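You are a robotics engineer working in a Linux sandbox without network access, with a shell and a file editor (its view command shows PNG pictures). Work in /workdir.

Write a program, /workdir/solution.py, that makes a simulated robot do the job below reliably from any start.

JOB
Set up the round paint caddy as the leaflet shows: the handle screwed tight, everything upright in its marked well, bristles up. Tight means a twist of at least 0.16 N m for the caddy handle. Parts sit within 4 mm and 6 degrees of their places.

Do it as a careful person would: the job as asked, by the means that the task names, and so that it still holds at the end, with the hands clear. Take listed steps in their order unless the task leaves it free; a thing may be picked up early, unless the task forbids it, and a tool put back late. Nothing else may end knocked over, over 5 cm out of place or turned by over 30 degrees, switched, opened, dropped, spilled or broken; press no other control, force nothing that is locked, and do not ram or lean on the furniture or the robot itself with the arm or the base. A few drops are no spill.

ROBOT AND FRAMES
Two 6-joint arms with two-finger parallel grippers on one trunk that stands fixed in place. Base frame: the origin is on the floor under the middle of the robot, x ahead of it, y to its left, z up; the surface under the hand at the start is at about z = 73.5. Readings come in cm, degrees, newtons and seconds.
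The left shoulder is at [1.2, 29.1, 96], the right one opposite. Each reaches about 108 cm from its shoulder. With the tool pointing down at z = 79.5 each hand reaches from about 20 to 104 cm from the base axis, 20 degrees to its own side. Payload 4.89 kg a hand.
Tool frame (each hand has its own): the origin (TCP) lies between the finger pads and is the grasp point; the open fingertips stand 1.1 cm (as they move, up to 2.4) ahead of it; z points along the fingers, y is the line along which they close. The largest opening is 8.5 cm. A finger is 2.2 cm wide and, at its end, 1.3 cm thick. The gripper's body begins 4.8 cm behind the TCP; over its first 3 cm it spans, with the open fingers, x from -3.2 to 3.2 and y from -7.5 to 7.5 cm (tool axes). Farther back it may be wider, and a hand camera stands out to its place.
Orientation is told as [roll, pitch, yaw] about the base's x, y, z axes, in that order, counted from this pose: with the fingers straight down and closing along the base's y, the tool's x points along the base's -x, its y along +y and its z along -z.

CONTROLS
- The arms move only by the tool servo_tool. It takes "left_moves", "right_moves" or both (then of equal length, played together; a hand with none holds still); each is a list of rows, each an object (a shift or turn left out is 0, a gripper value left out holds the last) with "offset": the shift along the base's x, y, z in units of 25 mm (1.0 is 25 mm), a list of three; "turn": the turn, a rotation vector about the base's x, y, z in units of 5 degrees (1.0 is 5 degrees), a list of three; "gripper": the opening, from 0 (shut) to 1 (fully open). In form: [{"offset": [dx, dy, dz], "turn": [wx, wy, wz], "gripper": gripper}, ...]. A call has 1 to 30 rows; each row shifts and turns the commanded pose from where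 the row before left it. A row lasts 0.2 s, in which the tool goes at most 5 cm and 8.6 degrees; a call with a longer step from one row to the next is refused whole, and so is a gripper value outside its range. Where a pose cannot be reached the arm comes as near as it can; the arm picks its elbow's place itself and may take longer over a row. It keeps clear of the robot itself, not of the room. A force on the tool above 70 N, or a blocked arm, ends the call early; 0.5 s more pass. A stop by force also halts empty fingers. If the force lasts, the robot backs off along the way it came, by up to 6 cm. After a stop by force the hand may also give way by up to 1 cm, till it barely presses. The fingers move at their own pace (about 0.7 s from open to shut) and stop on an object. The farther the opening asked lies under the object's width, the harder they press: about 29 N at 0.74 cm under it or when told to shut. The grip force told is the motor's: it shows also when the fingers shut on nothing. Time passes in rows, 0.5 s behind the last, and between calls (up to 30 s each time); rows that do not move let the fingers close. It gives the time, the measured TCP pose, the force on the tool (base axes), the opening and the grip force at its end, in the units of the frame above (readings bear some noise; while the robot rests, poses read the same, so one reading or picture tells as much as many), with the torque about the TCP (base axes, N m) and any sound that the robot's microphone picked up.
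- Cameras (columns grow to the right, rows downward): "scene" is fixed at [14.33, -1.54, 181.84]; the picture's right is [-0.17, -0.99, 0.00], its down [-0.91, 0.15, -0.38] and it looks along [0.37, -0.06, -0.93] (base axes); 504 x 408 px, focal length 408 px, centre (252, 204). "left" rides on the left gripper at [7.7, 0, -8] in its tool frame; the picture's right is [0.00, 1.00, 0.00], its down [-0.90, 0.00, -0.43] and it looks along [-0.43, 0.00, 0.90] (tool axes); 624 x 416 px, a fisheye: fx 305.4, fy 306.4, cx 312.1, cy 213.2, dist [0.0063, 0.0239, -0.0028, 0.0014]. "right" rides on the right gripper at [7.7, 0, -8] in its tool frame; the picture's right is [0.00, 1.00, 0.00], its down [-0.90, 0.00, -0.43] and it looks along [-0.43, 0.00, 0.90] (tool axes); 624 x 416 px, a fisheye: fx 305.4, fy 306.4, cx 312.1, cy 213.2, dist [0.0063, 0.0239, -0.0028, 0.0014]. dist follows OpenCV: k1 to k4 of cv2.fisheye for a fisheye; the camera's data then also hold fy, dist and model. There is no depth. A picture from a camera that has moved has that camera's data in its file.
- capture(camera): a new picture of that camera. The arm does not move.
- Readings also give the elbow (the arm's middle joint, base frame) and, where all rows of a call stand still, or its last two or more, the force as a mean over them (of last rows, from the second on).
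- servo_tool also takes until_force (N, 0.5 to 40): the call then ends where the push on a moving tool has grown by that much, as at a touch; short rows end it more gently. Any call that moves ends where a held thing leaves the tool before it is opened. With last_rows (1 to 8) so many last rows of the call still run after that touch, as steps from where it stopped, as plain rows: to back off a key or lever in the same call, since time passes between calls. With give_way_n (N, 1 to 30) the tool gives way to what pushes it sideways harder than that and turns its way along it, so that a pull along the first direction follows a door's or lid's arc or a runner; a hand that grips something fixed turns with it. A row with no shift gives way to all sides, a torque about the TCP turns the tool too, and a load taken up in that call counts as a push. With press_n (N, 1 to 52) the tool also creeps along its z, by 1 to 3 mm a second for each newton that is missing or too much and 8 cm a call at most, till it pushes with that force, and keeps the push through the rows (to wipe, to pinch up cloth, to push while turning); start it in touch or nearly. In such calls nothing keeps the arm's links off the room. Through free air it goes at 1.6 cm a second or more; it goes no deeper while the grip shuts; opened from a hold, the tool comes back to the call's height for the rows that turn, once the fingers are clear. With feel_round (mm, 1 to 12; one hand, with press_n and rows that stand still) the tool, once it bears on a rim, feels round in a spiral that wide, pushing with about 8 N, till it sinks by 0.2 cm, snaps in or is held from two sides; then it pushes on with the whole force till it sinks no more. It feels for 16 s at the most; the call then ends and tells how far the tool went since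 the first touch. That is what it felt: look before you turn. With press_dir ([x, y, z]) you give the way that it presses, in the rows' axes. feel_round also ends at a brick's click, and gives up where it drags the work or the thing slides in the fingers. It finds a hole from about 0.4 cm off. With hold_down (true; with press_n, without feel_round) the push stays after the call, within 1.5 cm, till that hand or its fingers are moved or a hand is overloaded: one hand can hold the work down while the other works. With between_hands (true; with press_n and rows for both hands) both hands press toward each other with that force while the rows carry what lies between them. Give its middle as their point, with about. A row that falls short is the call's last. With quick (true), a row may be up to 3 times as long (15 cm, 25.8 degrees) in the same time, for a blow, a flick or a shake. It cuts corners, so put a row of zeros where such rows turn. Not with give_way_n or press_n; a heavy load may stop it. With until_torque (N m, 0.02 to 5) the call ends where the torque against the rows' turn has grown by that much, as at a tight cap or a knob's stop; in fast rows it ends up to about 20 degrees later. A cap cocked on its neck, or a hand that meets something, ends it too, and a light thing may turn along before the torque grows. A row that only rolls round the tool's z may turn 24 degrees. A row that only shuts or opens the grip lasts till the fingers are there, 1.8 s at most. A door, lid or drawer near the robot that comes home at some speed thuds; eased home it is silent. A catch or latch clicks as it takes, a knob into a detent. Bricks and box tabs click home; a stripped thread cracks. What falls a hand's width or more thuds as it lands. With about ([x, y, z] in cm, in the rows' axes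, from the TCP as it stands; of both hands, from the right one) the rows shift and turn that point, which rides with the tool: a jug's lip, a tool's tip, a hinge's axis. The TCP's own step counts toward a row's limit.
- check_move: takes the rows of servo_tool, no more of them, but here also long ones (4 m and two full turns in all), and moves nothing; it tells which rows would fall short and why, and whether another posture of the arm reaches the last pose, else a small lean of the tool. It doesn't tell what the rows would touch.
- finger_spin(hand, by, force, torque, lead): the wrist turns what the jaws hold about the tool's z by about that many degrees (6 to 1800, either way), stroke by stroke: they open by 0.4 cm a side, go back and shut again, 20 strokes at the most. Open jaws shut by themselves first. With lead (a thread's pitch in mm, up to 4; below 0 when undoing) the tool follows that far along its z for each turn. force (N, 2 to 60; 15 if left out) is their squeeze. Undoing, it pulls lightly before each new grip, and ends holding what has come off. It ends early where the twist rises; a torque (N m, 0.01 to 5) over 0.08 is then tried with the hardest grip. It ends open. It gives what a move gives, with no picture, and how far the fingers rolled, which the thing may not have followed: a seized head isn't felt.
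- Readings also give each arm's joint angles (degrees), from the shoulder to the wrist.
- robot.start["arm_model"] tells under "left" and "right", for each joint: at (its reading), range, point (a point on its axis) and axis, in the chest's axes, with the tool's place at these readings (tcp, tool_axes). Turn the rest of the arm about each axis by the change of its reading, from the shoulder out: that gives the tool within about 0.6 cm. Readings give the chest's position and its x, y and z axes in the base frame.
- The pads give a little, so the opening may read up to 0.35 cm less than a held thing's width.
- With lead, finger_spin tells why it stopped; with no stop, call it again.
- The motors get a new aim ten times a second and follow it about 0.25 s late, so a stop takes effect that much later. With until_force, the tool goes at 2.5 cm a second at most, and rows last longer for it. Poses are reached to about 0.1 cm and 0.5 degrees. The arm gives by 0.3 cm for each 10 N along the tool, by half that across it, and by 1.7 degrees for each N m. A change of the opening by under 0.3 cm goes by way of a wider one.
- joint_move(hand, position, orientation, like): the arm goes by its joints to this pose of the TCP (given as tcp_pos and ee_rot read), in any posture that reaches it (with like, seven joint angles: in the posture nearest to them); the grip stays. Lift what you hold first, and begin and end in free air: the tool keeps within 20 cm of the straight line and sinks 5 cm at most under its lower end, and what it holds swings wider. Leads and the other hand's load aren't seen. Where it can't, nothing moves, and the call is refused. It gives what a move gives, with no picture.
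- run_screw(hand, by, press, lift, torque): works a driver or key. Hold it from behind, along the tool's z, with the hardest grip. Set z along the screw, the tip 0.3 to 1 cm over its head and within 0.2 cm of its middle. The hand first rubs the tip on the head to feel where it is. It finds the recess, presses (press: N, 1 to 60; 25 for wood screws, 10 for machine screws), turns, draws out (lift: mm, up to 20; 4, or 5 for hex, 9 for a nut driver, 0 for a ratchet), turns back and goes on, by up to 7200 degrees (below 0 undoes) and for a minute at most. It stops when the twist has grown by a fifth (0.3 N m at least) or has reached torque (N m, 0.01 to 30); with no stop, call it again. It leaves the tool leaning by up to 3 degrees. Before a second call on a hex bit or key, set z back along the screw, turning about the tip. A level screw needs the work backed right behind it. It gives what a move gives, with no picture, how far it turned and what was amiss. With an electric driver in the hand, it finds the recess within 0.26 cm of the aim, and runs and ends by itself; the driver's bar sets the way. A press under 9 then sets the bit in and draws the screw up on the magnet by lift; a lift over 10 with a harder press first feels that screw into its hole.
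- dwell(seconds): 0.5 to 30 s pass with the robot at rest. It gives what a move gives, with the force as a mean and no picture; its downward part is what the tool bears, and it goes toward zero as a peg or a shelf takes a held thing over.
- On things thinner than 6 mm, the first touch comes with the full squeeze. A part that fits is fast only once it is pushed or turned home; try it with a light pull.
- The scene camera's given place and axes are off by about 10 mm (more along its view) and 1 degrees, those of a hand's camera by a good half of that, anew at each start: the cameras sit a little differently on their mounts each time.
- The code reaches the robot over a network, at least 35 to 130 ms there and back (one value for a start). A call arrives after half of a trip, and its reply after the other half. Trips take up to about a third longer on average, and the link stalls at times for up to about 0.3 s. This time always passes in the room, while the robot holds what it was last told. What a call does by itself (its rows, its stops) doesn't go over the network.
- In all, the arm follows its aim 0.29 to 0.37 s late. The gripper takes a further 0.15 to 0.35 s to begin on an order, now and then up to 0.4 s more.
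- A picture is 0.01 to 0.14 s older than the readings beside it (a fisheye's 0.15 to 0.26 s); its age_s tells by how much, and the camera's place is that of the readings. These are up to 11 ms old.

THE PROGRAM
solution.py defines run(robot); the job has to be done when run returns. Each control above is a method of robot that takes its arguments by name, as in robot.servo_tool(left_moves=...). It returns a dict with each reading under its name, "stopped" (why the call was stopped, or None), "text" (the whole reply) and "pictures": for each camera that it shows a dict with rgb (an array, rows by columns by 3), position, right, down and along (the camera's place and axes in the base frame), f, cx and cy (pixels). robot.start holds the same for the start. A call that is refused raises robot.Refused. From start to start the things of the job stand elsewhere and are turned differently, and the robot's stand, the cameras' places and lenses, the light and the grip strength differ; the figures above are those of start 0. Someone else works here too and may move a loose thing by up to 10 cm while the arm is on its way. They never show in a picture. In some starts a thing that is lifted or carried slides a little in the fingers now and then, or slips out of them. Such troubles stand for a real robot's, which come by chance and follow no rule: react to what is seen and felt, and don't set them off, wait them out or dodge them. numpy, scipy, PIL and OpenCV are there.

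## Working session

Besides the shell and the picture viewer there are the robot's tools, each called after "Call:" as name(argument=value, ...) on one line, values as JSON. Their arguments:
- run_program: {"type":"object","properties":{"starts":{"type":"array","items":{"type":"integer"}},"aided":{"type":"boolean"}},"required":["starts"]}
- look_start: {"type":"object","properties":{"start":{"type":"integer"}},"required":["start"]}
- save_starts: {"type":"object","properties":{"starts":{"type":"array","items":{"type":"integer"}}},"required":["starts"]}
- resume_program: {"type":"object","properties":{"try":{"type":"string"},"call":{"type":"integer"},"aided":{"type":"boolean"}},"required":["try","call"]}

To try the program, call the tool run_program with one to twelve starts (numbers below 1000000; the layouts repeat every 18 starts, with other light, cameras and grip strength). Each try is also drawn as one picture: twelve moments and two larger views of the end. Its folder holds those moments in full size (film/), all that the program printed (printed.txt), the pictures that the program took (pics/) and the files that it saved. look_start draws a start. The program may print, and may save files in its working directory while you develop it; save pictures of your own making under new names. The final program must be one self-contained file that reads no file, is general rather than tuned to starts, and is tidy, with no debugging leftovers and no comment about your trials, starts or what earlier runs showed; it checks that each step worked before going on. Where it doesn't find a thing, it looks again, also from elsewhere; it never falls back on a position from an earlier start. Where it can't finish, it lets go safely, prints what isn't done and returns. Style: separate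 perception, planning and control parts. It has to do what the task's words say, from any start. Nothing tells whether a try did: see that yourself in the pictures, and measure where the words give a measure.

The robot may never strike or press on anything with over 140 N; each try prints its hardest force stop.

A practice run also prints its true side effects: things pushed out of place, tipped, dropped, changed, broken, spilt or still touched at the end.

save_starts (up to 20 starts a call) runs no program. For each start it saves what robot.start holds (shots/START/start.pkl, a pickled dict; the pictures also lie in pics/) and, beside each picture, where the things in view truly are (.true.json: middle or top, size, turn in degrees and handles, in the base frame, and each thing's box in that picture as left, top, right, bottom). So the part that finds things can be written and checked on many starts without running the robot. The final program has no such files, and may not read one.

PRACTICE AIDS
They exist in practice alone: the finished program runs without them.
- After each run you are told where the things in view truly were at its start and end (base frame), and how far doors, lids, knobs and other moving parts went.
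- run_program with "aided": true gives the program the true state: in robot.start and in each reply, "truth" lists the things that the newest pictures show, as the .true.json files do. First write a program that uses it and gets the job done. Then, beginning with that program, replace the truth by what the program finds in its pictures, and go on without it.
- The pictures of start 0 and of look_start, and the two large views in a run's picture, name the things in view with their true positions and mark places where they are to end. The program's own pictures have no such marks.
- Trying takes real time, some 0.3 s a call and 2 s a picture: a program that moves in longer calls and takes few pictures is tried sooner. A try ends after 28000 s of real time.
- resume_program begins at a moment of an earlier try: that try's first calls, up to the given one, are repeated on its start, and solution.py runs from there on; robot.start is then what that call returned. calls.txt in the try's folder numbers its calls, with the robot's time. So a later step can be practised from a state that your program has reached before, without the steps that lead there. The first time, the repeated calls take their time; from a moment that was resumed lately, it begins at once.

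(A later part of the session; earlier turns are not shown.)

```bash
cd /workdir; cat src/p0*.py src/p1a*.py src/p1b*.py
```

```text
"""Sets up the round paint caddy as its leaflet shows.

Lengths are in cm, angles in degrees, forces in N; places are in the robot's base frame.
Parts of this file: geometry, dimensions, perception, planning, control, the job.
"""
from dataclasses import dataclass
from functools import cached_property, lru_cache
from itertools import product

import cv2
import numpy as np
from scipy import ndimage
from scipy.optimize import least_squares, linear_sum_assignment
from scipy.spatial.transform import Rotation


# ======================================================================================
# Geometry
# ======================================================================================

X, Y, Z = np.eye(3)
FINGERS_DOWN = np.diag([-1.0, 1.0, -1.0])
HANDS = ("left", "right")
SIDE = {"left": 1.0, "right": -1.0}
OTHER = {"left": "right", "right": "left"}


class Trouble(Exception):
    """A step did not work."""


def length(v):
    return np.sqrt((v * v).sum(axis=-1))


def unit(v):
    return v / (length(v)[..., None] + 1e-12)


def cross(a, b):
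    return a[..., [1, 2, 0]] * b[..., [2, 0, 1]] - a[..., [2, 0, 1]] * b[..., [1, 2, 0]]


def heading(angle):
    """The level unit vector(s) at an angle from the x axis."""
    a = np.radians(angle)
    return np.stack([np.cos(a), np.sin(a), np.zeros_like(a)], axis=-1)


def bearing(v):
    return float(np.degrees(np.arctan2(v[1], v[0])))


def wrapped(angle):
    return (angle + 180.0) % 360.0 - 180.0


def angle_between(a, b):
    return float(np.degrees(np.arccos(np.clip(unit(a) @ unit(b), -1.0, 1.0))))


def turn(rotation_vector):
    return cv2.Rodrigues(np.radians(np.asarray(rotation_vector, float)))[0]


def turn_vector(matrix):
    return Rotation.from_matrix(matrix).as_rotvec(degrees=True)


def turn_onto(a, b):
    """The shortest rotation that takes direction a to direction b."""
    return turn(unit(cross(a, b)) * angle_between(a, b))


def axes_from(z, y):
    """Axes with this z, and a y as near to the given one as can be."""
    z = unit(z)
    x = unit(cross(y, z))
    return np.column_stack([x, cross(z, x), z])


def tool_axes(yaw, lean=0.0):
    """Fingers down; with a lean above 0 the wrist leans to the camera's side."""
    return turn(Z * yaw) @ turn(-Y * lean) @ FINGERS_DOWN


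class Pose:
    """A place and axes. pose @ pose composes; pose @ points maps points out of the frame."""

    def __init__(self, place=(0.0, 0.0, 0.0), axes=None):
        self.place = np.array(place, float)
        self.axes = np.eye(3) if axes is None else np.array(axes, float)

    x = property(lambda self: self.axes[:, 0])
    y = property(lambda self: self.axes[:, 1])
    z = property(lambda self: self.axes[:, 2])

    def __matmul__(self, other):
        if isinstance(other, Pose):
            return Pose(self @ other.place, self.axes @ other.axes)
        return np.asarray(other, float) @ self.axes.T + self.place

    def inverse(self):
        return Pose(-self.place @ self.axes, self.axes.T)

    def shifted(self, shift):
        return Pose(self.place + shift, self.axes)

    def at_height(self, z):
        return self.shifted(Z * (z - self.place[2]))

    def drawn_back(self, distance):
        return self.shifted(-distance * self.z)

    def spun(self, angle):
        return Pose(self.place, self.axes @ turn(Z * angle))


def same_pose(a, b, within=0.05):
    """Whether no point near two poses lies farther apart in them than about `within`."""
    return length(a.place - b.place) < within and np.abs(a.axes - b.axes).max() < within / 15.0


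@dataclass
class Solid:
    """A box with these half sizes or, if round, a cylinder along the z of its pose."""
    pose: Pose
    half: tuple
    round: bool = False

    def distance(self, points):
        q = np.abs((points - self.pose.place) @ self.pose.axes)
        if self.round:
            q = np.stack([np.hypot(q[..., 0], q[..., 1]), q[..., 2]], axis=-1) - self.half[1:]
        else:
            q = q - self.half
        return length(np.maximum(q, 0.0)) + np.minimum(q.max(axis=-1), 0.0)

    @cached_property
    def bounds(self):
        reach = np.abs(self.pose.axes) @ self.half
        return np.array([self.pose.place - reach, self.pose.place + reach])

    def surface(self, step):
        """Points on the surface, about a step apart."""
        ticks = [np.linspace(-h, h, int(np.ceil(2 * h / step)) + 1) for h in self.half]
        if self.round:
            ring = heading(np.linspace(0, 360, max(6, int(6.3 * self.half[0] / step)), endpoint=False)) * self.half[0]
            ends = [ring * share + Z * z for share in (0.0, 0.5) for z in (-self.half[2], self.half[2])]
            return self.pose @ np.unique(np.vstack([ring + Z * z for z in ticks[2]] + ends), axis=0)
        grid = np.stack(np.meshgrid(*ticks), axis=-1).reshape(-1, 3)
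        return self.pose @ grid[np.isclose(np.abs(grid), self.half).any(axis=1)]

    def moved(self, pose):
        return Solid(pose @ self.pose, self.half, self.round)


def box(low, high):
    low, high = np.array(low, float), np.array(high, float)
    return Solid(Pose((low + high) / 2), tuple(np.abs(high - low) / 2))


def rod(start, end, radius):
    start, end = np.array(start, float), np.array(end, float)
    along = end - start
    axes = axes_from(along, np.eye(3)[np.argmin(np.abs(along))])
    return Solid(Pose((start + end) / 2, axes), (radius, radius, length(along) / 2), True)


def gap(points, obstacles, enough=4.0):
    """The least distance between points and obstacles, counted up to `enough`."""
    bounds = np.reshape([solid.bounds for solid in obstacles], (-1, 2, 3))
    within = (bounds[:, 0] < points.max(axis=0) + enough) & (bounds[:, 1] > points.min(axis=0) - enough)
    least = enough
    for index in np.flatnonzero(within.all(axis=1)):
        low, high = bounds[index]
        near = ((points > low - max(least, 0.0)) & (points < high + max(least, 0.0))).all(axis=1)
        if near.any():
            least = min(least, obstacles[index].distance(points[near]).min())
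    return float(least)


# ======================================================================================
# Dimensions of the kit, the workplace and the robot
# ======================================================================================

TABLE_Z = 73.5
CADDY_RADIUS, CADDY_HEIGHT, STUD_HEIGHT = 13.2, 4.4, 1.3
CADDY_TOP = TABLE_Z + CADDY_HEIGHT
WELL_CIRCLE = 9.4
WELL_DEPTH = 3.2
SLOT_HALF = (0.44, 0.84)            # along the caddy's radius, and across it
REST_HEIGHT, RAILS = 1.2, (2.8, 11.9)      # the rails' places along the brushes on them


@dataclass(frozen=True)
class Part:
    """A part of the kit. Its frame has the origin in its foot and z up along it as it stands;
    a flat brush is wide along its y."""
    name: str
    kind: str
    well_angle: float               # where its well lies on the caddy; None for the stud
    well_radius: float              # None for a slot
    profile: tuple                  # (half width, z, colour of the band that ends there), from the foot up

    height = property(lambda self: self.profile[-1][1])
    radius = property(lambda self: max(ring[0] for ring in self.profile))
    flat = property(lambda self: self.kind.endswith("chip brush"))
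    is_brush = property(lambda self: self.kind.endswith("brush"))

    def half_width(self, z):
        return np.interp(z, [ring[1] for ring in self.profile], [ring[0] for ring in self.profile])

    def half_depth(self, z):
        return np.minimum(self.half_width(z), BRUSH_HALF_THICK) if self.flat else self.half_width(z)

    def colour_at(self, z):
        return next(colour for _, top, colour in self.profile if top >= min(z, self.height))

    @lru_cache(maxsize=None)
    def solids(self):
        bands = [(max(a[0], b[0]), a[1], b[1]) for a, b in zip(self.profile, self.profile[1:]) if b[1] > a[1]]
        merged = bands[:1]
        for r, low, high in bands[1:]:
            if abs(r - merged[-1][0]) < 0.3 or merged[-1][2] - merged[-1][1] < 0.4:
                merged[-1] = (max(r, merged[-1][0]), merged[-1][1], high)
            else:
                merged.append((r, low, high))
        if self.flat:
            return [box((-BRUSH_HALF_THICK, -r, low), (BRUSH_HALF_THICK, r, high)) for r, low, high in merged]
        return [rod(Z * low, Z * high, r) for r, low, high in merged]


@lru_cache(maxsize=None)
def surface_of(part):
    return np.vstack([solid.surface(0.7) for solid in part.solids()])


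def bands(colour, *rings):
    return tuple((half_width, z, colour) for half_width, z in rings)


def metallic(colour):
    return (bands(colour, (1.55, 0.0), (1.68, 0.2), (1.68, 7.2), (1.35, 7.8))
            + bands("orange", (1.36, 10.1), (1.28, 10.2)))


def glitter(colour):
    return (bands(colour, (1.55, 0.0), (1.68, 0.2), (1.68, 7.4), (1.36, 8.0))
            + bands("green", (1.36, 10.1), (1.3, 10.2), (0.45, 10.21), (0.22, 11.6)))


def chip_brush(half_width):
    return (bands("wood", (0.7, 0.0), (0.8, 0.2), (0.8, 7.4), (half_width, 9.9), (half_width, 10.9))
            + bands("steel", (half_width, 13.3)) + bands("wood", (half_width, 16.8)))


BRUSH_HALF_THICK = 0.42
HANDLE = Part("caddy handle", "handle", None, None,
              bands("brass", (1.62, 0.0), (1.66, 0.5), (0.8, 1.8), (0.73, 8.0), (1.76, 9.2), (1.76, 10.5), (1.2, 11.2)))
VESSELS = (
    Part("mixing beaker", "beaker", 42.0, 2.55, bands("blue", (2.3, 0.0), (2.42, 0.25), (2.47, 5.3), (2.35, 5.6))),
    Part("flake pot", "pot", 5.0, 2.28, bands("silver", (2.05, 0.0), (2.18, 0.3), (2.18, 2.5))
         + bands("pearl", (2.2, 4.5), (2.06, 5.2)) + bands("black", (2.06, 6.5), (1.98, 6.6))),
    Part("base coat jar", "jar", 172.0, 2.88, bands("pearl", (2.62, 0.0), (2.82, 0.35), (2.82, 5.2), (2.68, 6.0))
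         + bands("clay", (2.68, 7.3), (2.6, 7.4))),
    Part("gold glitter", "glitter", 239.0, 1.81, glitter("gold")),
    Part("silver glitter", "glitter", 208.0, 1.81, glitter("silver")),
    Part("pearl metallic", "metallic", 332.0, 1.81, metallic("pearl")),
    Part("gold metallic", "metallic", 301.0, 1.81, metallic("gold")),
    Part("silver metallic", "metallic", 270.0, 1.81, metallic("silver")),
)
BRUSHES = (
    Part("wide brush", "wide chip brush", 133.0, None, chip_brush(2.55)),
    Part("narrow brush", "narrow chip brush", 99.0, None, chip_brush(1.3)),
    Part("fine brush", "round brush", 74.0, 0.45, bands("amber", (0.28, 0.0), (0.4, 1.5), (0.4, 12.7))
         + bands("steel", (0.3, 15.0)) + bands("amber", (0.25, 15.8), (0.05, 16.8))),
)
PARTS = (HANDLE,) + VESSELS + BRUSHES    # in the order of the leaflet's steps
TALLEST_VESSEL = max(part.height for part in VESSELS)


def seat_of(part):
    """The pose in which a part sits, in the caddy's frame (origin in the middle of its top)."""
    if part is HANDLE:
        return Pose()
    return Pose(heading(part.well_angle) * WELL_CIRCLE - Z * WELL_DEPTH, turn(Z * part.well_angle))


def furniture(corner):
    """The fixed surroundings, given the table's front left corner."""
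    lean = turn(Y * 30.0)
    leaflet = Solid(Pose(np.array([23.1, -23.6, 0.0]) + lean @ (1.0, 0.0, 15.5), lean), (1.0, 22.5, 15.5))
    return [solid.moved(corner) for solid in (
        box((0.0, 0.0, -4.0), (46.0, -200.0, 0.0)),                 # table
        box((45.5, 30.0, 0.0), (60.0, -200.0, 120.0)),              # wall
        box((38.8, -43.0, 11.6), (50.0, -200.0, 14.5)),             # window sill
        leaflet,
        box((28.1, -104.6, 0.0), (30.1, -120.2, 12.0)),             # framed picture
        box((25.4, -108.2, 0.0), (32.8, -116.6, 3.2)),              # its holder
        box((5.0, -109.0, 0.0), (24.0, -135.0, 2.0)),               # easel parts
        box((23.0, -124.0, 0.0), (46.0, -175.0, 27.0)),             # easel leaflet
    )]


FULL_OPENING = 8.5
CAMERA_IN_TOOL = Pose((7.7, 0.0, -8.0), axes_from(np.array([-0.43, 0.0, 0.9]), np.array([-0.9, 0.0, -0.43])))
BASE_AXIS = np.array([6.0, 42.0, 96.0])     # of the left arm, at the shoulder's height
UPPER_ARM, FOREARM, WRIST_OFFSET, WRIST_LINK, TOOL_LENGTH = 42.5, 39.2, 13.4, 10.0, 24.2


def fingertip_reach(opening):
    """How far the fingertips stand ahead of the TCP; they advance as the hand shuts."""
    return 1.1 + 0.94 * (np.sqrt(5.715 ** 2 - (opening / 2 - 0.5) ** 2) - 4.31)


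def finger_solids(opening):
    tip, inner = fingertip_reach(opening), opening / 2
    return [solid for s in (-1, 1) for solid in (
        box((-1.1, s * inner, tip - 3.8), (1.1, s * (inner + 1.3), tip)),
        box((-1.4, s * inner, tip - 6.0), (1.4, s * (inner + 2.0), tip - 3.0)),
        box((-1.95, s * 0.9, -6.5), (1.95, s * (inner + 1.0), tip - 4.6)),
        box((-1.4, s * inner, -6.5), (1.4, s * (inner + 3.2), tip - 4.4)))]


def hand_solids(opening):
    """The gripper with its camera, in the tool's frame."""
    knuckles = max(6.4, opening / 2 + 3.3)
    return finger_solids(opening) + [
        box((-3.2, -3.7, -7.8), (3.2, 3.7, -4.8)),
        box((-1.6, -knuckles, -9.6), (1.6, knuckles, -4.8)),
        rod(-7.8 * Z, -TOOL_LENGTH * Z, 4.2),
        box((3.0, -1.2, -13.5), (8.0, 1.2, -9.5)),
        box((-2.3, -2.3, -3.6), (2.3, 2.3, 0.2)).moved(CAMERA_IN_TOOL)]


# ======================================================================================
# Perception: pictures
# ======================================================================================

COLOURS = {                         # hue, its spread, least saturation, least brightness
    "orange": (-22.0, 24.0, 0.17, -2.0),
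    "clay": (-25.0, 24.0, 0.10, -2.0),
    "green": (188.0, 22.0, 0.10, -2.0),
    "blue": (150.0, 16.0, 0.15, -2.0),
    "brass": (-74.0, 18.0, 0.14, -1.0),
    "gold": (-76.0, 16.0, 0.22, -2.0),
    "amber": (-70.0, 14.0, 0.30, -1.0),
    "wood": (-76.0, 26.0, 0.07, -0.2),
}
GLARE = 185                         # a pixel that is brighter in all three colours may be washed out


def ramp(value, low, high):
    return np.clip((value - low) / (high - low), 0.0, 1.0)


def colour_match(colour, logarithms):
    """How well colours (logarithms, 0 for the table top) match a named one, from 0 to 1."""
    red, blue = logarithms[..., 0] - logarithms[..., 1], logarithms[..., 2] - logarithms[..., 1]
    saturation, brightness = np.hypot(red, blue), logarithms.mean(axis=-1)
    if colour not in COLOURS:
        dark = ramp(brightness, -0.2, -0.55)
        return ramp(saturation, 0.3, 0.2) * {"black": dark, "silver": 1.0}.get(colour, 1.0 - dark)
    hue, spread, least_saturation, least_brightness = COLOURS[colour]
    off_hue = np.abs(wrapped(np.degrees(np.arctan2(blue, red)) - hue))
    match = ramp(off_hue, spread + 8.0, spread - 4.0) * ramp(saturation / least_saturation, 0.6, 1.3)
    if colour == "wood":                # pale wood may be overexposed
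        match = np.maximum(match, ramp(brightness, 0.15, 0.3) * ramp(saturation, 0.2, 0.1))
    return match * ramp(brightness, least_brightness - 0.2, least_brightness + 0.1)


class View:
    """A hand camera's picture. `mount` is the hand's shared estimate of how its camera really sits."""

    def __init__(self, picture, hand, tool, opening, mount, other_hand=()):
        self.hand, self.tool, self.opening, self.mount, self.other_hand = hand, tool, opening, mount, other_hand
        self.rgb = np.asarray(picture["rgb"], np.uint8)
        self.nominal = Pose(picture["position"], np.column_stack([picture[k] for k in ("right", "down", "along")]))
        self.focal = np.array([picture["f"], picture["fy"]])
        self.centre = np.array([picture["cx"], picture["cy"]])
        self.distortion = np.asarray(picture["dist"])
        self.clear = self.unblocked()
        self.balance(np.full(3, np.median(self.rgb[self.clear > 0])))

    def balance(self, table_colour):
        self.gain, self.maps = 1.0 / np.maximum(table_colour, 1.0).astype(np.float32), {}

    def camera(self, mount=None):
        mount = self.mount if mount is None else mount
        return self.nominal @ Pose(mount[:3], turn(mount[3:6]))

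    def project(self, points, mount=None):
        """The pixels (column, row) at which points are seen."""
        camera = self.camera(mount)
        q = (np.asarray(points) - camera.place) @ camera.axes
        off_axis = np.sqrt(q[..., 0] ** 2 + q[..., 1] ** 2) + 1e-9
        angle = np.minimum(np.arctan2(off_axis, q[..., 2]), 1.5)
        radius = angle * np.polyval(np.r_[self.distortion[::-1], 1.0], angle * angle)
        return self.centre + self.focal * q[..., :2] * (radius / off_axis)[..., None]

    def unblocked(self):
        """The pixels that show the room, not the fingers or the lens's dark corners."""
        rows, columns = np.indices(self.rgb.shape[:2])
        clear = np.uint8(255) * (np.hypot(columns - self.centre[0], rows - self.centre[1]) < 335)
        for solid in finger_solids(self.opening):
            pixels = self.project(self.tool @ solid.surface(1.0))
            cv2.fillConvexPoly(clear, cv2.convexHull(pixels.astype(np.int32)), 0)
        return cv2.erode(clear, np.ones((7, 7), np.uint8), borderValue=0)

    def read(self, image, pixels):
        """An image's values at pixels, given in an array of any shape."""
        flat = pixels.reshape(-1, 2).astype(np.float32)
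        block = np.pad(flat, ((0, 256 - len(flat) % 256), (0, 0))).reshape(-1, 256, 2)
        values = cv2.remap(image, block, None, cv2.INTER_LINEAR).astype(np.float32)
        return values.reshape((-1,) + image.shape[2:])[:len(flat)].reshape(pixels.shape[:-1] + image.shape[2:])

    def shows(self, pixels):
        return self.read(self.clear, pixels) > 252

    def colours(self, pixels):
        """Colours on a scale on which the table top is (1, 1, 1)."""
        return self.read(self.rgb, pixels) * self.gain

    def logarithm(self, blur):
        return np.log(cv2.GaussianBlur(self.rgb * self.gain, (0, 0), blur) + 0.05)

    def likeness(self, colour, pixels):
        """How well pixels match a named colour, from 0 to 1."""
        if colour not in self.maps:
            self.maps[colour] = (255 * colour_match(colour, self.logarithm(0.6))).astype(np.uint8)
        return self.read(self.maps[colour], pixels) / 255

    def edginess(self, pixels, normals, blur):
        """How clear an edge with these normals lies at the pixels, from 0 to 1."""
        if blur not in self.maps:
            image = self.logarithm(blur)
            dx, dy = (cv2.Sobel(image, cv2.CV_32F, *order, scale=blur / 8) for order in ((1, 0), (0, 1)))
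            self.maps[blur] = np.dstack([(dx * dx - dy * dy).sum(axis=-1), (2 * dx * dy).sum(axis=-1)])
            self.maps[blur][self.clear == 0] = 0.0
        doubled = np.stack([normals[..., 0] ** 2 - normals[..., 1] ** 2, 2 * normals[..., 0] * normals[..., 1]], -1)
        strength = np.sqrt(np.maximum((self.read(self.maps[blur], pixels) * doubled).sum(axis=-1), 0.0))
        return strength / (strength + 0.06)


def level_grid(low, high, step, z):
    """Points of a level plane, indexed by x and y."""
    xs, ys = np.meshgrid(np.arange(low[0], high[0], step), np.arange(low[1], high[1], step), indexing="ij")
    return np.stack([xs, ys, np.full_like(xs, z)], axis=-1)


def hidden(view, points, blockers):
    """Which points the camera sees only through, or close past, one of the solids."""
    result, eye = np.zeros(len(points), bool), view.camera().place
    if not blockers:
        return result
    rays = unit(eye - points)
    for solid in blockers:
        to_solid, size = solid.pose.place - points, length(np.array(solid.half)) + 0.4
        near = (length(cross(to_solid, rays)) < size) & ((to_solid * rays).sum(axis=1) > -size)
        if near.any():
            sight = points[near, None] + rays[near, None] * np.arange(0.5, 24.0, 0.7)[:, None]
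            result[near] |= solid.distance(sight).min(axis=1) < 0.3
    return result


def pixel_normals(view, points, outward, tangents):
    """The pixels of points on an outline, and the outline's outward normals in the picture."""
    pixels = view.project(points)
    along = view.project(points + 0.01 * tangents) - pixels
    normals = unit(np.stack([along[:, 1], -along[:, 0]], axis=-1))
    flip = np.sign(((view.project(points + 0.01 * outward) - pixels) * normals).sum(axis=1))
    return pixels, normals * flip[:, None]


def find_edges(view, pixels, normals, reach, rise):
    """Looks along the normals for the strongest edges. `rise` turns colour profiles and their slopes
    into edge strengths. Gives the edges' pixels and strengths (0 where there is none to see)."""
    steps = np.arange(-reach - 2.0, reach + 2.01, 0.25)
    path = pixels[:, None] + steps[None, :, None] * normals[:, None]
    profiles = view.colours(path)
    slopes = 4.0 * ndimage.gaussian_filter1d(profiles, 3.0, axis=1, order=1)
    strength = rise(profiles, slopes) * view.shows(path)
    best = 8 + np.argmax(strength[:, 8:-8], axis=1)
    before, peak, after = (strength[np.arange(len(best)), best + k] for k in (-1, 0, 1))
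    is_peak = (peak >= before) & (peak >= after) & (before > 0) & (after > 0)
    fraction = np.clip(0.5 * (before - after) / np.minimum(before - 2 * peak + after, -1e-9), -0.5, 0.5)
    return pixels + normals * (steps[best] + 0.25 * fraction)[:, None], peak * is_peak


# ======================================================================================
# Perception: the caddy, and the cameras' mounts
# ======================================================================================

def caddy_pose(x, y, yaw, z=CADDY_TOP):
    return Pose((x, y, z), turn(Z * yaw))


def caddy_outline(wells):
    """Points on the caddy's rim and on the rims of these parts' wells, with normals into the wood."""
    ring = heading(np.arange(0, 360, 6.0))
    points, normals = [ring * CADDY_RADIUS], [-ring]
    for part in wells:
        mouth = seat_of(part).at_height(0.0)
        if part.well_radius:
            out = ring[::5 if part.is_brush else 2]
            rim = out * part.well_radius
        else:
            sides = [(X, 0.7 * k * SLOT_HALF[1] * Y + SLOT_HALF[0] * X) for k in np.linspace(-1, 1, 5)]
            sides += [(Y, 0.3 * k * SLOT_HALF[0] * X + SLOT_HALF[1] * Y) for k in (-1, 0, 1)]
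            out, rim = (np.vstack([column, -column]) for column in np.transpose(sides, (1, 0, 2)))
        points.append(mouth @ rim)
        normals.append(out @ mouth.axes.T)
    return np.vstack(points), np.vstack(normals)


def spot_caddy(views, low, high, wells=VESSELS):
    """The caddy's rough pose: its pattern of dark wells in a pale disc is sought in all turns.
    Gives the pose and the match (up to 1)."""
    step, margin = 0.4, 14.4
    grid = level_grid(np.subtract(low, margin), np.add(high, margin), step, CADDY_TOP)
    local = level_grid((-margin, -margin), (margin + 0.1, margin + 0.1), step, 0.0)
    best = (-1.0, None)
    for view in views:
        pixels = view.project(grid)
        grey, seen = view.colours(pixels).mean(axis=-1), view.shows(pixels)
        grey = np.where(seen, grey, np.percentile(grey[seen], 70) if seen.any() else 0.0).astype(np.float32)
        detail = grey - cv2.GaussianBlur(grey, (0, 0), 8.0)
        for yaw in range(0, 360, 5):
            pattern = (length(local) < CADDY_RADIUS) * 0.5 + 0.5
            for part in wells:
                mouth = heading(part.well_angle + yaw) * WELL_CIRCLE
                pattern[length(local - mouth) < part.well_radius] = 0.1
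            pattern = (pattern - cv2.GaussianBlur(pattern, (0, 0), 8.0)).astype(np.float32)
            match = cv2.matchTemplate(detail, pattern, cv2.TM_CCOEFF_NORMED)
            i, j = np.unravel_index(np.argmax(match), match.shape)
            if match[i, j] > best[0]:
                best = (float(match[i, j]), caddy_pose(*(grid[i, j, :2] + margin), yaw))
    return best[1], best[0]


def fit_caddy(views, caddy, wells=PARTS[1:], calibrate=(), reaches=(8, 4, 2, 2), blockers=()):
    """Fits the caddy's outline to the pictures, and with it the mounts of the hands in `calibrate`.
    Gives the pose and the share of the outline in sight that fits to a pixel."""
    outline, into_wood = caddy_outline(wells)
    mounts = {view.hand: view.mount for view in views}
    start = np.r_[caddy.place[:2], bearing(caddy.x)]
    values = np.concatenate([start] + [mounts[hand] for hand in calibrate])
    prior = np.r_[0.01, 0.01, 1.0, np.full(len(values) - 3, 0.3)]
    origin = np.r_[start, np.zeros(len(values) - 3)]

    def mount_of(view, v):
        return v[3 + 6 * calibrate.index(view.hand):][:6] if view.hand in calibrate else view.mount

    def misfit(v):
        points = caddy_pose(*v[:3]) @ outline
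        return np.concatenate([((view.project(points[used], mount_of(view, v)) - edges) * normals).sum(axis=1)
                               for view, used, edges, normals in found] + [(v - origin) * prior])

    for reach in reaches:
        pose, found, in_sight = caddy_pose(*values[:3]), [], 0
        points, outward = pose @ outline, into_wood @ pose.axes.T
        for view in views:
            pixels, normals = pixel_normals(view, points, outward, cross(Z, outward))
            edges, strength = find_edges(view, pixels, normals, reach, lambda _, slopes: slopes.mean(axis=-1))
            visible = view.shows(pixels) & ~hidden(view, points, blockers)
            used = visible & (strength > 0.06)
            found.append((view, used, edges[used], normals[used]))
            in_sight += visible.sum()
        values = least_squares(misfit, values, loss="cauchy", f_scale=0.2 * reach, max_nfev=12).x
        for index, hand in enumerate(calibrate):
            mounts[hand][:] = values[3 + 6 * index:][:6]
    fitting = (np.abs(misfit(values)[:-len(values)]) < 1.0).sum()
    return caddy_pose(*values[:3]), fitting / max(in_sight, 16)


# ======================================================================================
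# Perception: the table
# ======================================================================================

def find_corner(views, caddy):
    """The table's front left corner: where its grey top ends against the brown floor.
    Gives the corner and the weaker of the two edges' contrasts."""
    step = 0.25
    grid = level_grid(caddy.place[:2] - (42.0, 30.0), caddy.place[:2] + (8.0, 85.0), step, TABLE_Z)
    browns = []
    for view in views:
        pixels = view.project(grid)
        colours = np.log(view.read(view.rgb, pixels) + 4.0)
        brown, seen = colours[..., 0] - colours[..., 2], view.shows(pixels)
        browns.append(np.where(seen, brown, np.nan))

    def edge(window, axis, sign):
        slopes = np.concatenate([np.diff(brown[window], axis=axis) for brown in browns], axis=1 - axis)
        seen = np.isfinite(slopes).sum(axis=1 - axis)
        mean = np.nansum(np.clip(sign * slopes, -0.15, 0.15), axis=1 - axis) / np.maximum(seen, 30)
        contrast = ndimage.uniform_filter1d(mean, 5) * 5
        return int(np.argmax(contrast)), float(contrast.max())

    front, front_contrast = edge(np.s_[:120, :300], 0, -1.0)
    left, left_contrast = edge(np.s_[front + 6:front + 70, 280:], 1, 1.0)
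    return Pose(grid[front, 280 + left] + (step / 2, step / 2, 0.0)), min(front_contrast, left_contrast)


def table_points(corner, caddy, step):
    """Points of the table's top that the furniture and the caddy leave bare."""
    points = corner @ level_grid((1.5, -105.0), (37.0, -1.5), step, 0.0).reshape(-1, 3)
    local = points - corner.place
    bare = (local[:, 0] < 22.5) | (local[:, 1] < -48.0)
    return points[bare & (length((points - caddy.place)[:, :2]) > CADDY_RADIUS + 2.0)]


def table_colour(view, points, blockers):
    """The colour in which the view shows the table at these points, or None if it shows too little of it."""
    pixels = view.project(points)
    seen = view.shows(pixels) & (length(points - view.camera().place) < 65.0)
    seen[seen] = ~hidden(view, points[seen], blockers)
    return np.median(view.read(view.rgb, pixels[seen]), axis=0) if seen.sum() >= 25 else None
```

```bash
cd /workdir; cat src/p1c*.py
```

```text
# ======================================================================================
# Perception: the parts
# ======================================================================================

class Mesh:
    """A part's surface as rings of small faces."""

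    def __init__(self, part):
        self.part = part
        rings, colours = [(0.0, 0.0)], []
        for half_width, z, colour in part.profile + ((0.0, part.height, "top"),):
            count = int(np.ceil(np.hypot(half_width - rings[-1][0], z - rings[-1][1]) / 0.45))
            rings += [tuple(ring) for ring in np.linspace(rings[-1], (half_width, z), count + 1)[1:]]
            colours += [colour] * count
        widths, heights = np.array(rings).T
        around = heading(np.arange(0, 360, 11.25 if part.radius > 0.5 else 30.0))
        depths = widths
        if part.flat:
            around = np.array([(x, y, 0.0) for x, y in [(1, k) for k in np.linspace(-1, 1, 9)]])
            around, depths = np.vstack([around, -around]), np.minimum(widths * 10.0, BRUSH_HALF_THICK)
            widths = np.maximum(widths, part.half_width(heights) * (widths == 0))
        self.corners = around * np.column_stack([depths, widths, 0 * widths])[:, None] + heights[:, None, None] * Z
        following = np.roll(self.corners, -1, axis=1)
        self.middles = (self.corners[:-1] + self.corners[1:] + following[:-1] + following[1:]) / 4
        self.normals = unit(cross(following[1:] - self.corners[:-1], self.corners[1:] - following[:-1]))
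        self.colours = np.array(colours)

    def covers(self, points, eye):
        """Which of its own points the part hides from an eye; all in the part's frame."""
        sight = points[:, None] + unit(eye - points)[:, None] * np.arange(0.4, 13.0, 0.5)[:, None]
        z = sight[..., 2]
        x, y = np.abs(sight[..., 0]) / self.part.half_depth(z), np.abs(sight[..., 1]) / self.part.half_width(z)
        size = np.maximum(x, y) if self.part.flat else np.hypot(x, y)
        return ((size < 0.94) & (z > 0.05) & (z < self.part.height - 0.05)).any(axis=1)

    def facing(self, eye):
        return (unit(eye - self.middles) * self.normals).sum(axis=-1)

    def outline(self, eye):
        """Points of the silhouette, of sharp edges and of borders between colours, with their tangents and
        outward directions."""
        front, corners = self.facing(eye) > 0, self.corners
        following = np.roll(corners, -1, axis=1)
        sharp = (self.normals * np.roll(self.normals, 1, axis=1)).sum(axis=-1) < 0.3
        along = (front != np.roll(front, 1, axis=1)) | (front & sharp)
        level = (front[:-1] != front[1:]) | (front[1:] & (self.colours[:-1] != self.colours[1:])[:, None])
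        starts = np.vstack([corners[:-1][along], corners[1:-1][level]])
        ends = np.vstack([corners[1:][along], following[1:-1][level]])
        inner = np.vstack([np.where(front[..., None], self.middles, np.roll(self.middles, 1, axis=1))[along],
                           np.where(front[1:, :, None], self.middles[1:], self.middles[:-1])[level]])
        points = (starts + ends) / 2
        seen = ~self.covers(points, eye) & (length(ends - starts) > 0.05)
        return points[seen], unit(ends - starts)[seen], unit(points - inner)[seen]


@lru_cache(maxsize=None)
def mesh_of(part):
    return Mesh(part)


def surface_colours(view, part, pose, blockers=()):
    """The colours that a view shows on a part's surface, with the heights of those places on the part."""
    mesh, eye = mesh_of(part), pose.inverse() @ view.camera().place
    points = mesh.middles[mesh.facing(eye) > 0.35]
    pixels = view.project(pose @ points)
    seen = view.shows(pixels) & ~mesh.covers(points, eye)
    seen[seen] = ~hidden(view, pose @ points[seen], blockers)
    return view.colours(pixels[seen]), points[seen, 2]


MARKS = {                           # heights on a part at which its colours tell it, the clearest first
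    "handle": (9.9, 6.0, 4.0, 2.0, 0.3),
    "beaker": (2.8, 4.8, 0.9),
    "pot": (5.8, 3.4, 1.2),
    "jar": (6.6, 4.3, 1.5),
    "glitter": (9.0, 9.8, 8.4),
    "metallic": (9.0, 9.8, 8.1),
    "wide chip brush": (9.6, 0.7, 3.8, 6.5, 12.1, 14.0, 16.1),
    "narrow chip brush": (9.6, 0.7, 3.8, 6.5, 12.1, 14.0, 16.1),
    "round brush": (7.0, 1.0, 4.5, 9.5, 11.0, 13.8),
}


def likeness(views, part, feet, axes, blockers=(), on_edge=False):
    """How well the pictures' colours agree with a part that has its foot and its axis in each of these places.
    Its colours have to show across its width, and not beside it."""
    total, weight = np.zeros(len(feet)), np.zeros(len(feet))
    marks = MARKS[part.kind]
    for view in views:
        shown = view.shows(view.project(np.stack([feet + axes * z for z in (min(marks), max(marks))]))).any(axis=0)
        foot, axis = feet[shown], axes[shown]
        side = unit(cross(axis, Z if part.flat else view.camera().place - foot))
        front = cross(side, axis)
        for z in marks:
            colour, middle = part.colour_at(z), foot + axis * z
            width, depth = (part.half_width(z), part.half_depth(z))[::-1 if on_edge else 1]
            face = middle + front * depth * 0.8
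            inside = view.project(np.stack([face - 0.6 * width * side, face + 0.6 * width * side]))
            score = view.likeness(colour, inside).mean(axis=0)
            if colour in COLOURS or colour == "black":
                outside = view.project(np.stack([middle - (width + 0.7) * side, middle + (width + 0.7) * side]))
                score *= 1.0 - 0.8 * view.likeness(colour, outside).mean(axis=0)
            seen = (view.shows(inside).all(axis=0) & ~hidden(view, face, blockers)) * (2.0 if z == marks[0] else 1.0)
            total[shown] += seen * score
            weight[shown] += seen
    return total / np.maximum(weight + 1.0, min(len(views), 2) * (len(marks) + 1.0) * (0.5 if blockers else 1.0))


def presence(views, part, pose, blockers):
    """How much of a part's most telling colour shows where a pose would have it, from 0 to 1. Glare does not count."""
    key, matching, telling = part.colour_at(MARKS[part.kind][0]), 0.0, 0.0
    for view in views:
        colours, heights = surface_colours(view, part, pose, blockers)
        colours = colours[np.array([part.colour_at(z) == key for z in heights], bool)]
        logarithms = np.log(colours + 0.05)
        unshaded = logarithms - np.minimum(logarithms.mean(axis=1, keepdims=True), 0.0)
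        match = colour_match(key if key in COLOURS else "silver", unshaded)
        matching += match.sum()
        telling += np.maximum(match, (colours / view.gain).min(axis=1) < GLARE).sum()
    return matching / max(telling, 12.0)


def support(views, part, pose, share, blockers):
    """How well the pictures bear out a fit of which this share of the outline fits, from 0 to 1."""
    return share * presence(views, part, pose, blockers) * (share > 0.4)


def guess_poses(views, part, spots, directions, count, on_edge=False):
    """The likeliest poses of a part that has its clearest mark at one of the spots and points in one of the
    directions."""
    mark = MARKS[part.kind][0]
    if len(directions) > 1:
        total, seen = np.zeros(len(spots)), np.zeros(len(spots))
        for view in views:
            pixels = view.project(spots)
            shown = view.shows(pixels)
            total, seen = total + shown * view.likeness(part.colour_at(mark), pixels), seen + shown
        share = total / np.maximum(seen, min(len(views), 2))
        best = np.argsort(-share)[:100000 // len(directions)]
        spots = spots[best[share[best] > 0.25]]
    axes = np.tile(directions, (len(spots), 1))
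    feet = np.repeat(spots, len(directions), axis=0) - axes * mark
    scores, poses = likeness(views, part, feet, axes, on_edge=on_edge), []
    while len(poses) < count and len(scores) and scores.max() > 0.2:
        best = np.argmax(scores)
        poses.append(Pose(feet[best], axes_from(axes[best], cross(axes[best], Z) + 1e-6 * Y)).spun(90.0 * on_edge))
        apart = length(feet - feet[best]) + 4.0 * length(axes - axes[best])
        scores[apart < 2.5] = 0.0
    return poses


def shifts(*vectors):
    return [np.r_[vector, 0.0, 0.0, 0.0] for vector in vectors]


def turns(*rotation_vectors):
    return [np.r_[0.0, 0.0, 0.0, vector] for vector in rotation_vectors]


def fit_part(views, part, pose, freedoms, pivot=None, blockers=(), stiffness=0.3):
    """Fits a part's outline to the pictures. Each freedom is a shift and a turn about the pivot, as far as the
    pose may be off. Gives the pose and the share of the outline in sight that fits."""
    freedoms = np.array(freedoms).reshape(-1, 6)
    pivot = pose @ (Z * part.height / 2) if pivot is None else pivot

    def moved(values):
        shift, rotation = np.split(values @ freedoms, 2)
        return Pose(pivot + shift, turn(rotation)) @ pose.shifted(-pivot)

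    def outlines(values):
        """For each view: the outline's pixels, its normals and how the pixels move with each freedom."""
        now = moved(values)
        for view in views:
            local, tangents, outward = mesh_of(part).outline(now.inverse() @ view.camera().place)
            pixels, normals = pixel_normals(view, now @ local, outward @ now.axes.T, tangents @ now.axes.T)
            seen = view.shows(pixels)
            seen[seen] = ~hidden(view, now @ local[seen], [*blockers, *view.other_hand])
            slopes = [(view.project(moved(values + 0.01 * step) @ local[seen]) - pixels[seen]) / 0.01
                      for step in np.eye(len(values))]
            if seen.sum() >= 8:
                yield view, pixels[seen], normals[seen], np.reshape(slopes, (len(values), seen.sum(), 2))

    values = np.zeros(len(freedoms))
    for span, blur in ((1.0, 3.0), (0.35, 1.8), (0.12, 1.2)):
        seen_outlines = list(outlines(values))
        travel = np.max([np.abs(slopes).max(axis=(1, 2)) for *_, slopes in seen_outlines] + [0.0 * values], axis=0)
        count = int(np.clip(np.prod(2.0 + 2.0 * span * travel / blur), 50, 5000))
        tried = np.vstack([0.0 * values, np.random.default_rng(0).uniform(-span, span, (count, len(values)))])
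        scores = -stiffness * ((values + tried) ** 2).sum(axis=1)
        for view, pixels, normals, slopes in seen_outlines:
            scores += view.edginess(pixels + np.tensordot(tried, slopes, 1), normals, blur).sum(axis=1)
        values = values + tried[np.argmax(scores)]

    share = 0.0
    for reach in (3.0, 2.0):
        rates, offsets, in_sight = [np.zeros((0, len(values)))], [[]], 0
        for view, pixels, normals, slopes in outlines(values):
            edges, strength = find_edges(view, pixels, normals, reach,
                                         lambda colours, rise: length(rise / (colours + 0.05)))
            used, in_sight = strength > 0.045, in_sight + len(pixels)
            rates.append((slopes * normals).sum(axis=-1).T[used])
            offsets.append(((edges - pixels) * normals).sum(axis=1)[used])
        rates, offsets, step = np.vstack(rates), np.concatenate(offsets), 0.0 * values
        for _ in range(6):
            weighted = rates.T / (1.0 + (offsets - rates @ step) ** 2)
            step = np.linalg.solve(weighted @ rates + stiffness * 10.0 * np.eye(len(values)),
                                   weighted @ offsets - stiffness * 10.0 * values)
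        values, share = values + step, (np.abs(offsets - rates @ step) < 1.3).sum() / max(in_sight, 30)
    return moved(values), float(share)


def axis_points(part, pose):
    return pose @ (Z * np.linspace(0.5, part.height - 0.5, 12)[:, None])


def best_views(views, part, pose, count):
    """The views that show a part best: whole, from near and from above."""
    def worth(view):
        sight = view.camera().place - points[6]
        return view.shows(view.project(points)).mean() ** 3 * (0.3 + unit(sight)[2]) / length(sight)

    points = axis_points(part, pose)
    return sorted((view for view in views if worth(view) > 0.0), key=worth, reverse=True)[:count]


def upright(pose):
    return pose.z[2] > 0.97


def examine(views, part, guess, blockers):
    """Refines the pose of a part that stands or lies somewhere. Gives the pose and the share of its outline
    that fits. From a single picture, the part's height and slope are taken as they are."""
    views, across = best_views(views, part, guess, 4), unit(cross(guess.z, Z))
    freedoms = shifts(X, Y) if upright(guess) else shifts(0.55 * across, cross(across, Z)) + turns(5.0 * Z)
    pose, share = fit_part(views, part, guess, freedoms, blockers=blockers)
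    if len(views) > 1 and not upright(guess) and share > 0.3:
        freedoms = shifts(0.5 * X, 0.5 * Y, 0.8 * Z) + turns(2.0 * Z, 7.0 * across) + turns(15.0 * pose.z) * part.flat
        sloping, sloping_share = fit_part(views, part, pose, freedoms, blockers=blockers)
        if sloping_share > share + 0.15:
            pose, share = sloping, sloping_share
    return pose, share


def wrong_paint(views, part, pose, blockers):
    """How badly a bottle's body fits the paint that this part holds, from 0 to 1. Pearl is warmer than silver,
    and paler when set against the cap, which has the same light."""
    if part.kind not in ("glitter", "metallic"):
        return 0.0
    golds, pearls = [], []
    for view in best_views(views, part, pose, 5):
        colours, heights = surface_colours(view, part, pose, blockers)
        body, cap = (np.log(colours[(heights > low) & (heights < high)] + 0.05) for low, high in ((2, 7), (8.2, 10)))
        grey = body[colour_match("silver", body) > 0.5]
        if len(body) >= 15:
            golds.append(colour_match("gold", body).mean())
        if len(grey) >= 15 and len(cap) >= 5:
            pearls.append(np.median(grey.mean(axis=1)) - np.median(cap[:, 0]) + 2.5 * np.median(grey[:, 0] - grey[:, 2]))
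    gold = ramp(np.mean(golds), 0.05, 0.5) if golds else 0.5
    pearl = ramp(np.mean(pearls), -0.67, 0.33) if pearls else 0.5
    if part.kind == "glitter":
        pearl = 0.0
    return float(1.0 - {"gold": gold, "pearl": (1 - gold) * pearl, "silver": (1 - gold) * (1 - pearl)}[part.colour_at(3.0)])
```

```bash
cd /workdir; cat src/p1d*.py
```

```text
# ======================================================================================
# Perception: what is where
# ======================================================================================

BELIEVABLE = 0.33                   # the least that pictures have to bear out of a part


class Scene:
    """What is known of the table and the things on it."""

    def __init__(self, corner, caddy):
        self.corner, self.caddy = corner, caddy
        self.loose = {}             # part: the pose in which it was last seen
        self.seated = set()
        self.missing = set(PARTS)   # not seen yet, or not found again where they were
        self.rails = []             # of the brush rest

    def pose_of(self, part):
        return self.caddy @ seat_of(part) if part in self.seated else self.loose[part]

    def note(self, part, pose):
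        self.loose[part] = pose
        self.missing.discard(part)
        self.seated.discard(part)

    def note_seated(self, part):
        self.forget(part)
        self.seated.add(part)

    def doubt(self, part):
        """The part has to be sought; until it is found, its last place still counts as filled."""
        self.note(part, self.pose_of(part))
        self.missing.add(part)

    def forget(self, part):
        self.loose.pop(part, None)
        self.missing.discard(part)
        self.seated.discard(part)

    def supposing(self, part, pose):
        """The scene as it would be with a part in another pose."""
        scene = Scene(self.corner, self.caddy)
        scene.loose, scene.seated, scene.missing = dict(self.loose), set(self.seated), set(self.missing)
        scene.rails = self.rails
        scene.note(part, pose)
        return scene

    def note_rest(self):
        """The rest's two rails run across under the brushes as they first lie."""
        for part in set(BRUSHES) & set(self.loose):
            pose = Pose(self.loose[part].place, axes_from(Z, self.loose[part].z)).at_height(TABLE_Z)
            self.rails += [box((-4.5, y - 0.5, 0.0), (4.5, y + 0.5, REST_HEIGHT)).moved(pose) for y in RAILS]

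    def supports(self):
        """What parts may rest on: the caddy, the table and the brush rest."""
        caddy = rod(self.caddy.place, self.caddy.place - Z * CADDY_HEIGHT, CADDY_RADIUS)
        return [caddy, furniture(self.corner)[0]] + self.rails

    def headroom(self):
        """The space over the table in which a part may stand unnoticed."""
        return box((0.0, 0.0, 0.0), (45.0, -125.0, TALLEST_VESSEL)).moved(self.corner)

    def parts(self, but=()):
        known = [part for part in PARTS if part not in but and (part in self.seated or part in self.loose)]
        return [solid.moved(self.pose_of(part)) for part in known for solid in part.solids()]

    def things(self, but=()):
        stud = rod(self.caddy.place, self.caddy.place + Z * STUD_HEIGHT, 0.5)
        return furniture(self.corner)[1:] + self.parts(but) + [stud] * (HANDLE not in but)

    def blockers(self, but=()):
        """What may hide a part from a camera."""
        return self.supports()[:1] + furniture(self.corner)[2:5] + self.parts({*but, *self.missing})

    def empty_wells(self):
        return [part for part in PARTS[1:] if part not in self.seated]


def stances(scene, part, near):
    """The ways in which a part may rest, the most usual first: spots for its clearest mark, directions, and
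    whether it is a flat brush on its edge. It is sought leaning only around the place `near`."""
    mark, depth = MARKS[part.kind][0], float(part.half_depth(part.height / 2) if part.is_brush else part.radius)
    flat_ground = scene.corner @ level_grid((0.0, -112.0), (44.0, 0.0), 0.45, 0.0).reshape(-1, 3)
    on_caddy = length((flat_ground - scene.caddy.place)[:, :2]) < CADDY_RADIUS
    ground = flat_ground + Z * CADDY_HEIGHT * on_caddy[:, None]
    level = heading(np.arange(0, 360, 5.0 if part.is_brush else 10.0))
    if part.is_brush:
        yield flat_ground[~on_caddy] + Z * (REST_HEIGHT + depth), level, False
    else:
        wells = np.array([scene.caddy @ seat_of(other).place for other in PARTS if other not in scene.seated])
        yield np.vstack([ground, wells]) + Z * mark, Z[None], False
    yield ground + Z * depth, level, False
    if part.flat:
        yield ground + Z * part.radius, level, True
    if near is not None:
        around = flat_ground[length((flat_ground - near)[:, :2]) < 22.0][::2]
        slopes = np.radians([-50.0, -36.0, -24.0, -12.0, 12.0, 24.0, 36.0, 50.0, 64.0, 77.0])
        directions = [heading(np.arange(0, 360, 9.0 / np.cos(a))) * np.cos(a) + Z * np.sin(a) for a in slopes]
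        yield np.vstack([around + Z * z for z in np.arange(1.0, 13.0, 1.0)]), np.vstack(directions), False


def sightings(scene, views, kin, near):
    """Poses at which the views show parts of one kind in places that nothing else fills, with their qualities."""
    part, found, blockers = kin[0], [], scene.blockers()
    standing = scene.parts(scene.missing)
    filled = furniture(scene.corner) + standing
    for rank, (spots, directions, on_edge) in enumerate(stances(scene, part, near)):
        for solid in filled:
            spots = spots[solid.distance(spots) > 0.2]
        for guess in guess_poses(views, part, spots, directions, len(kin) + 3, on_edge):
            pose, share = examine(views, part, guess, blockers)
            quality = share * likeness(views, part, pose.place[None], pose.z[None], blockers, on_edge)[0]
            if (quality > BELIEVABLE and support(views, part, pose, share, blockers) > 0.25
                    and gap(axis_points(part, pose), filled) > 0.1
                    and gap(pose @ surface_of(part), scene.supports() + standing * part.is_brush) < 1.4):
                found.append((quality * (0.85 if rank else 1.0), part, pose))
        if sum(quality > BELIEVABLE + 0.1 for quality, _, _ in apart(found)) >= len(kin):
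            break
    return found


def apart(found):
    """The best of sightings that overlap."""
    kept, filled = [], []
    for quality, part, pose in sorted(found, key=lambda sighting: -sighting[0]):
        if gap(axis_points(part, pose), filled) > 0.1:
            kept.append((quality, part, pose))
            filled += [solid.moved(pose) for solid in part.solids()]
    return kept


def find_missing(scene, views, kind=None, near=None):
    """Seeks the missing parts, or those of one kind, in the views, and notes those that it finds."""
    kinds = {}
    for part in PARTS:
        if part in scene.missing and kind in (None, part.kind):
            kinds.setdefault(part.kind, []).append(part)
    found = apart([sighting for kin in kinds.values() for sighting in sightings(scene, views, kin, near)])
    for kind, kin in kinds.items():
        poses = [pose for _, part, pose in found if part.kind == kind][:len(kin)]
        misfit = np.array([[wrong_paint(views, part, pose, scene.blockers()) for part in kin] for pose in poses])
        for row, column in zip(*linear_sum_assignment(misfit.reshape(len(poses), len(kin)))):
            if misfit[row, column] < (0.9 if len(poses) == len(kin) else 0.4):
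                scene.note(kin[column], poses[row])


def in_plain_sight(scene, view, part):
    points = axis_points(part, scene.pose_of(part))
    seen = view.shows(view.project(points)) & ~hidden(view, points, scene.blockers([part]))
    return seen.mean() > 0.6 and seen[-3] and length(points[5] - view.camera().place) < 48.0


def refit(views, part, last, blockers, thorough):
    """Fits a part near its last pose. Gives the pose and how well the pictures bear it out. A brush looks much
    the same when it is pushed along itself; a thorough fit, for a picture from near, also tries that."""
    best = (last, 0.0)
    for shift in sorted(np.arange(-9.0, 9.1, 1.5), key=abs) if thorough and part.is_brush else [0.0]:
        if best[1] < 0.85:
            pose, share = examine(views, part, last.shifted(shift * last.z), blockers)
            quality = support(views, part, pose, share, blockers)
            best = (pose, quality) if quality > best[1] + 0.08 else best
    return best


def recheck(scene, views, wanted=None):
    """Refits the loose parts that the views show, and in any case the wanted one; those that are gone become
    missing."""
    for part in PARTS:
        if part in scene.loose:
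            showing = [view for view in views if part is wanted or in_plain_sight(scene, view, part)]
            if showing:
                pose, quality = refit(showing, part, scene.loose[part], scene.blockers([part]), part is wanted)
                if quality > BELIEVABLE:
                    scene.note(part, pose)
                else:
                    scene.missing.add(part)


def track_caddy(scene, view, in_the_way):
    """Refits the caddy in a picture from near. Gives whether it is still about where it was."""
    pose, share = fit_caddy([view], scene.caddy, scene.empty_wells(), blockers=scene.parts() + in_the_way)
    if share > 0.6:
        scene.caddy = pose
    return share > 0.6


def caddy_by_load(scene, views):
    """The caddy's rough pose, told by the handle and the vessels that it bears."""
    def agreement(parts, poses):
        feet = {part: np.array([pose @ seat_of(part).place for pose in poses]) for part in parts}
        return sum(likeness(views, part, feet[part], np.tile(Z, (len(poses), 1))) for part in parts)

    place = scene.caddy.place
    poses = [Pose(spot) for spot in level_grid(place[:2] - 13.0, place[:2] + 13.0, 0.4, CADDY_TOP).reshape(-1, 3)]
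    middle = poses[np.argmax(agreement([HANDLE], poses))]
    poses = [middle.spun(yaw) for yaw in range(0, 360, 2)]
    return poses[np.argmax(agreement(scene.seated - set(BRUSHES), poses))]


def relocate_caddy(scene, views):
    """Seeks the caddy around its last place. Gives whether it was found."""
    before, empty = scene.caddy, [part for part in VESSELS if part not in scene.seated]
    by_wells = len(empty) > len(VESSELS) / 2
    around = before.place[:2] - 13.0, before.place[:2] + 13.0
    for guess in (before, spot_caddy(views, *around, empty)[0] if by_wells else caddy_by_load(scene, views)):
        scene.caddy = guess
        pose, share = fit_caddy(views, guess, scene.empty_wells(), reaches=(10, 8, 5, 3, 2), blockers=scene.parts())
        if share > 0.7:
            scene.caddy = pose
            return True
    scene.caddy = before
    return False


def seat_fit(scene, views, part):
    """The pose in which the pictures show a part at its seat, or None if they do not show it there.
    It takes more than one picture to tell its height and its lean."""
    seat, blockers = scene.caddy @ seat_of(part), scene.blockers([part])
    views, freedoms = best_views(views, part, seat, 3), shifts(0.2 * X, 0.2 * Y)
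    if len(views) > 1:
        freedoms += shifts(0.7 * Z) + turns(4.0 * X, 4.0 * Y) * part.is_brush
    pose, share = fit_part(views, part, seat, freedoms, seat.place + Z * WELL_DEPTH / 2, blockers)
    return pose if support(views, part, pose, share, blockers) > BELIEVABLE else None


def in_seat(scene, part, pose):
    seat = scene.caddy @ seat_of(part)
    return bool(pose) and length(pose.place - seat.place) < 0.6 and angle_between(pose.z, Z) < 6.0


def sits_well(scene, views, part):
    return in_seat(scene, part, seat_fit(scene, views, part))


def fit_held(views, part, tool, held, slack, blockers):
    """Refits a part that is between the pads, where it can slide and swing about the line along which they close.
    `held` is its pose in the tool's frame; `slack` tells how far it may be off across and along the fingers, and
    how far it may have swung. Gives its new pose in that frame and the share of its outline that fits."""
    freedoms = shifts(tool.x * slack[0], tool.z * slack[1]) + turns(tool.y * slack[2])
    pose, share = fit_part(views, part, tool @ held, freedoms, tool.place, blockers)
    return tool.inverse() @ pose, share


def locate_held(views, part, tool, held, blockers):
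    """Like fit_held, for a part that may have slid or swung far."""
    best = fit_held(views, part, tool, held, (0.5, 0.5, 4.0), blockers)
    for swing, sunk in product((0.0, -12.0, 12.0, -24.0, 24.0, -36.0, 36.0), (0.0, 2.5)):
        if best[1] < 0.6 or not swing:
            guess = Pose(-sunk * tool.axes[2] * (1.0, 0.0, 1.0), turn(Y * swing)) @ held
            rough, _ = fit_held(views, part, tool, guess, (0.9, 1.6, 7.0), blockers)
            found = fit_held(views, part, tool, rough, (0.25, 0.25, 2.0), blockers)
            best = found if found[1] > best[1] + 0.03 else best
    return best


def sinkage(view, part, pose, blockers):
    """How far a held part has sunk from this pose, as the holding hand's own picture shows it.
    None if sinking alone does not explain the picture."""
    freedoms, best = shifts(0.5 * Z, 0.1 * view.tool.x, 0.1 * view.tool.y), (0.55, None)
    for depth in np.arange(0.0, 4.1, 0.8):
        found, share = fit_part([view], part, pose.shifted(-depth * Z), freedoms, blockers=blockers)
        quality = support([view], part, found, share, blockers)
        best = (quality, (pose.place - found.place)[2]) if quality > best[0] else best
    return best[1]


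class Imprint:
    """How a held part looks in the holding hand's picture. That stays the same until it slides in the fingers,
    which moves it up or down in the picture."""

    def __init__(self, view, load, blockers):
        points, mask = view.tool @ load, np.zeros_like(view.clear)
        pixels, blocked = view.project(points).astype(int), hidden(view, points, blockers)
        for pixel in pixels:
            cv2.circle(mask, pixel, 4, 255, -1)
        mask = cv2.morphologyEx(mask, cv2.MORPH_CLOSE, np.ones((15, 15), np.uint8))
        for pixel in pixels[blocked]:
            cv2.circle(mask, pixel, 10, 0, -1)
        rise = length(cv2.Sobel(view.logarithm(1.0), cv2.CV_32F, 0, 1, scale=1 / 8))
        self.mask, self.edges = (mask & view.clear) > 0, rise / (rise + 0.05)

    def differs(self, other):
        mask, steps = self.mask & other.mask, np.arange(-24, 25)
        if mask.sum() < 1000:
            return False
        matches = [np.corrcoef(self.edges[mask], np.roll(other.edges, step, axis=0)[mask])[0, 1] for step in steps]
        return abs(steps[np.argmax(matches)]) > 1 or max(matches) < 0.35
```

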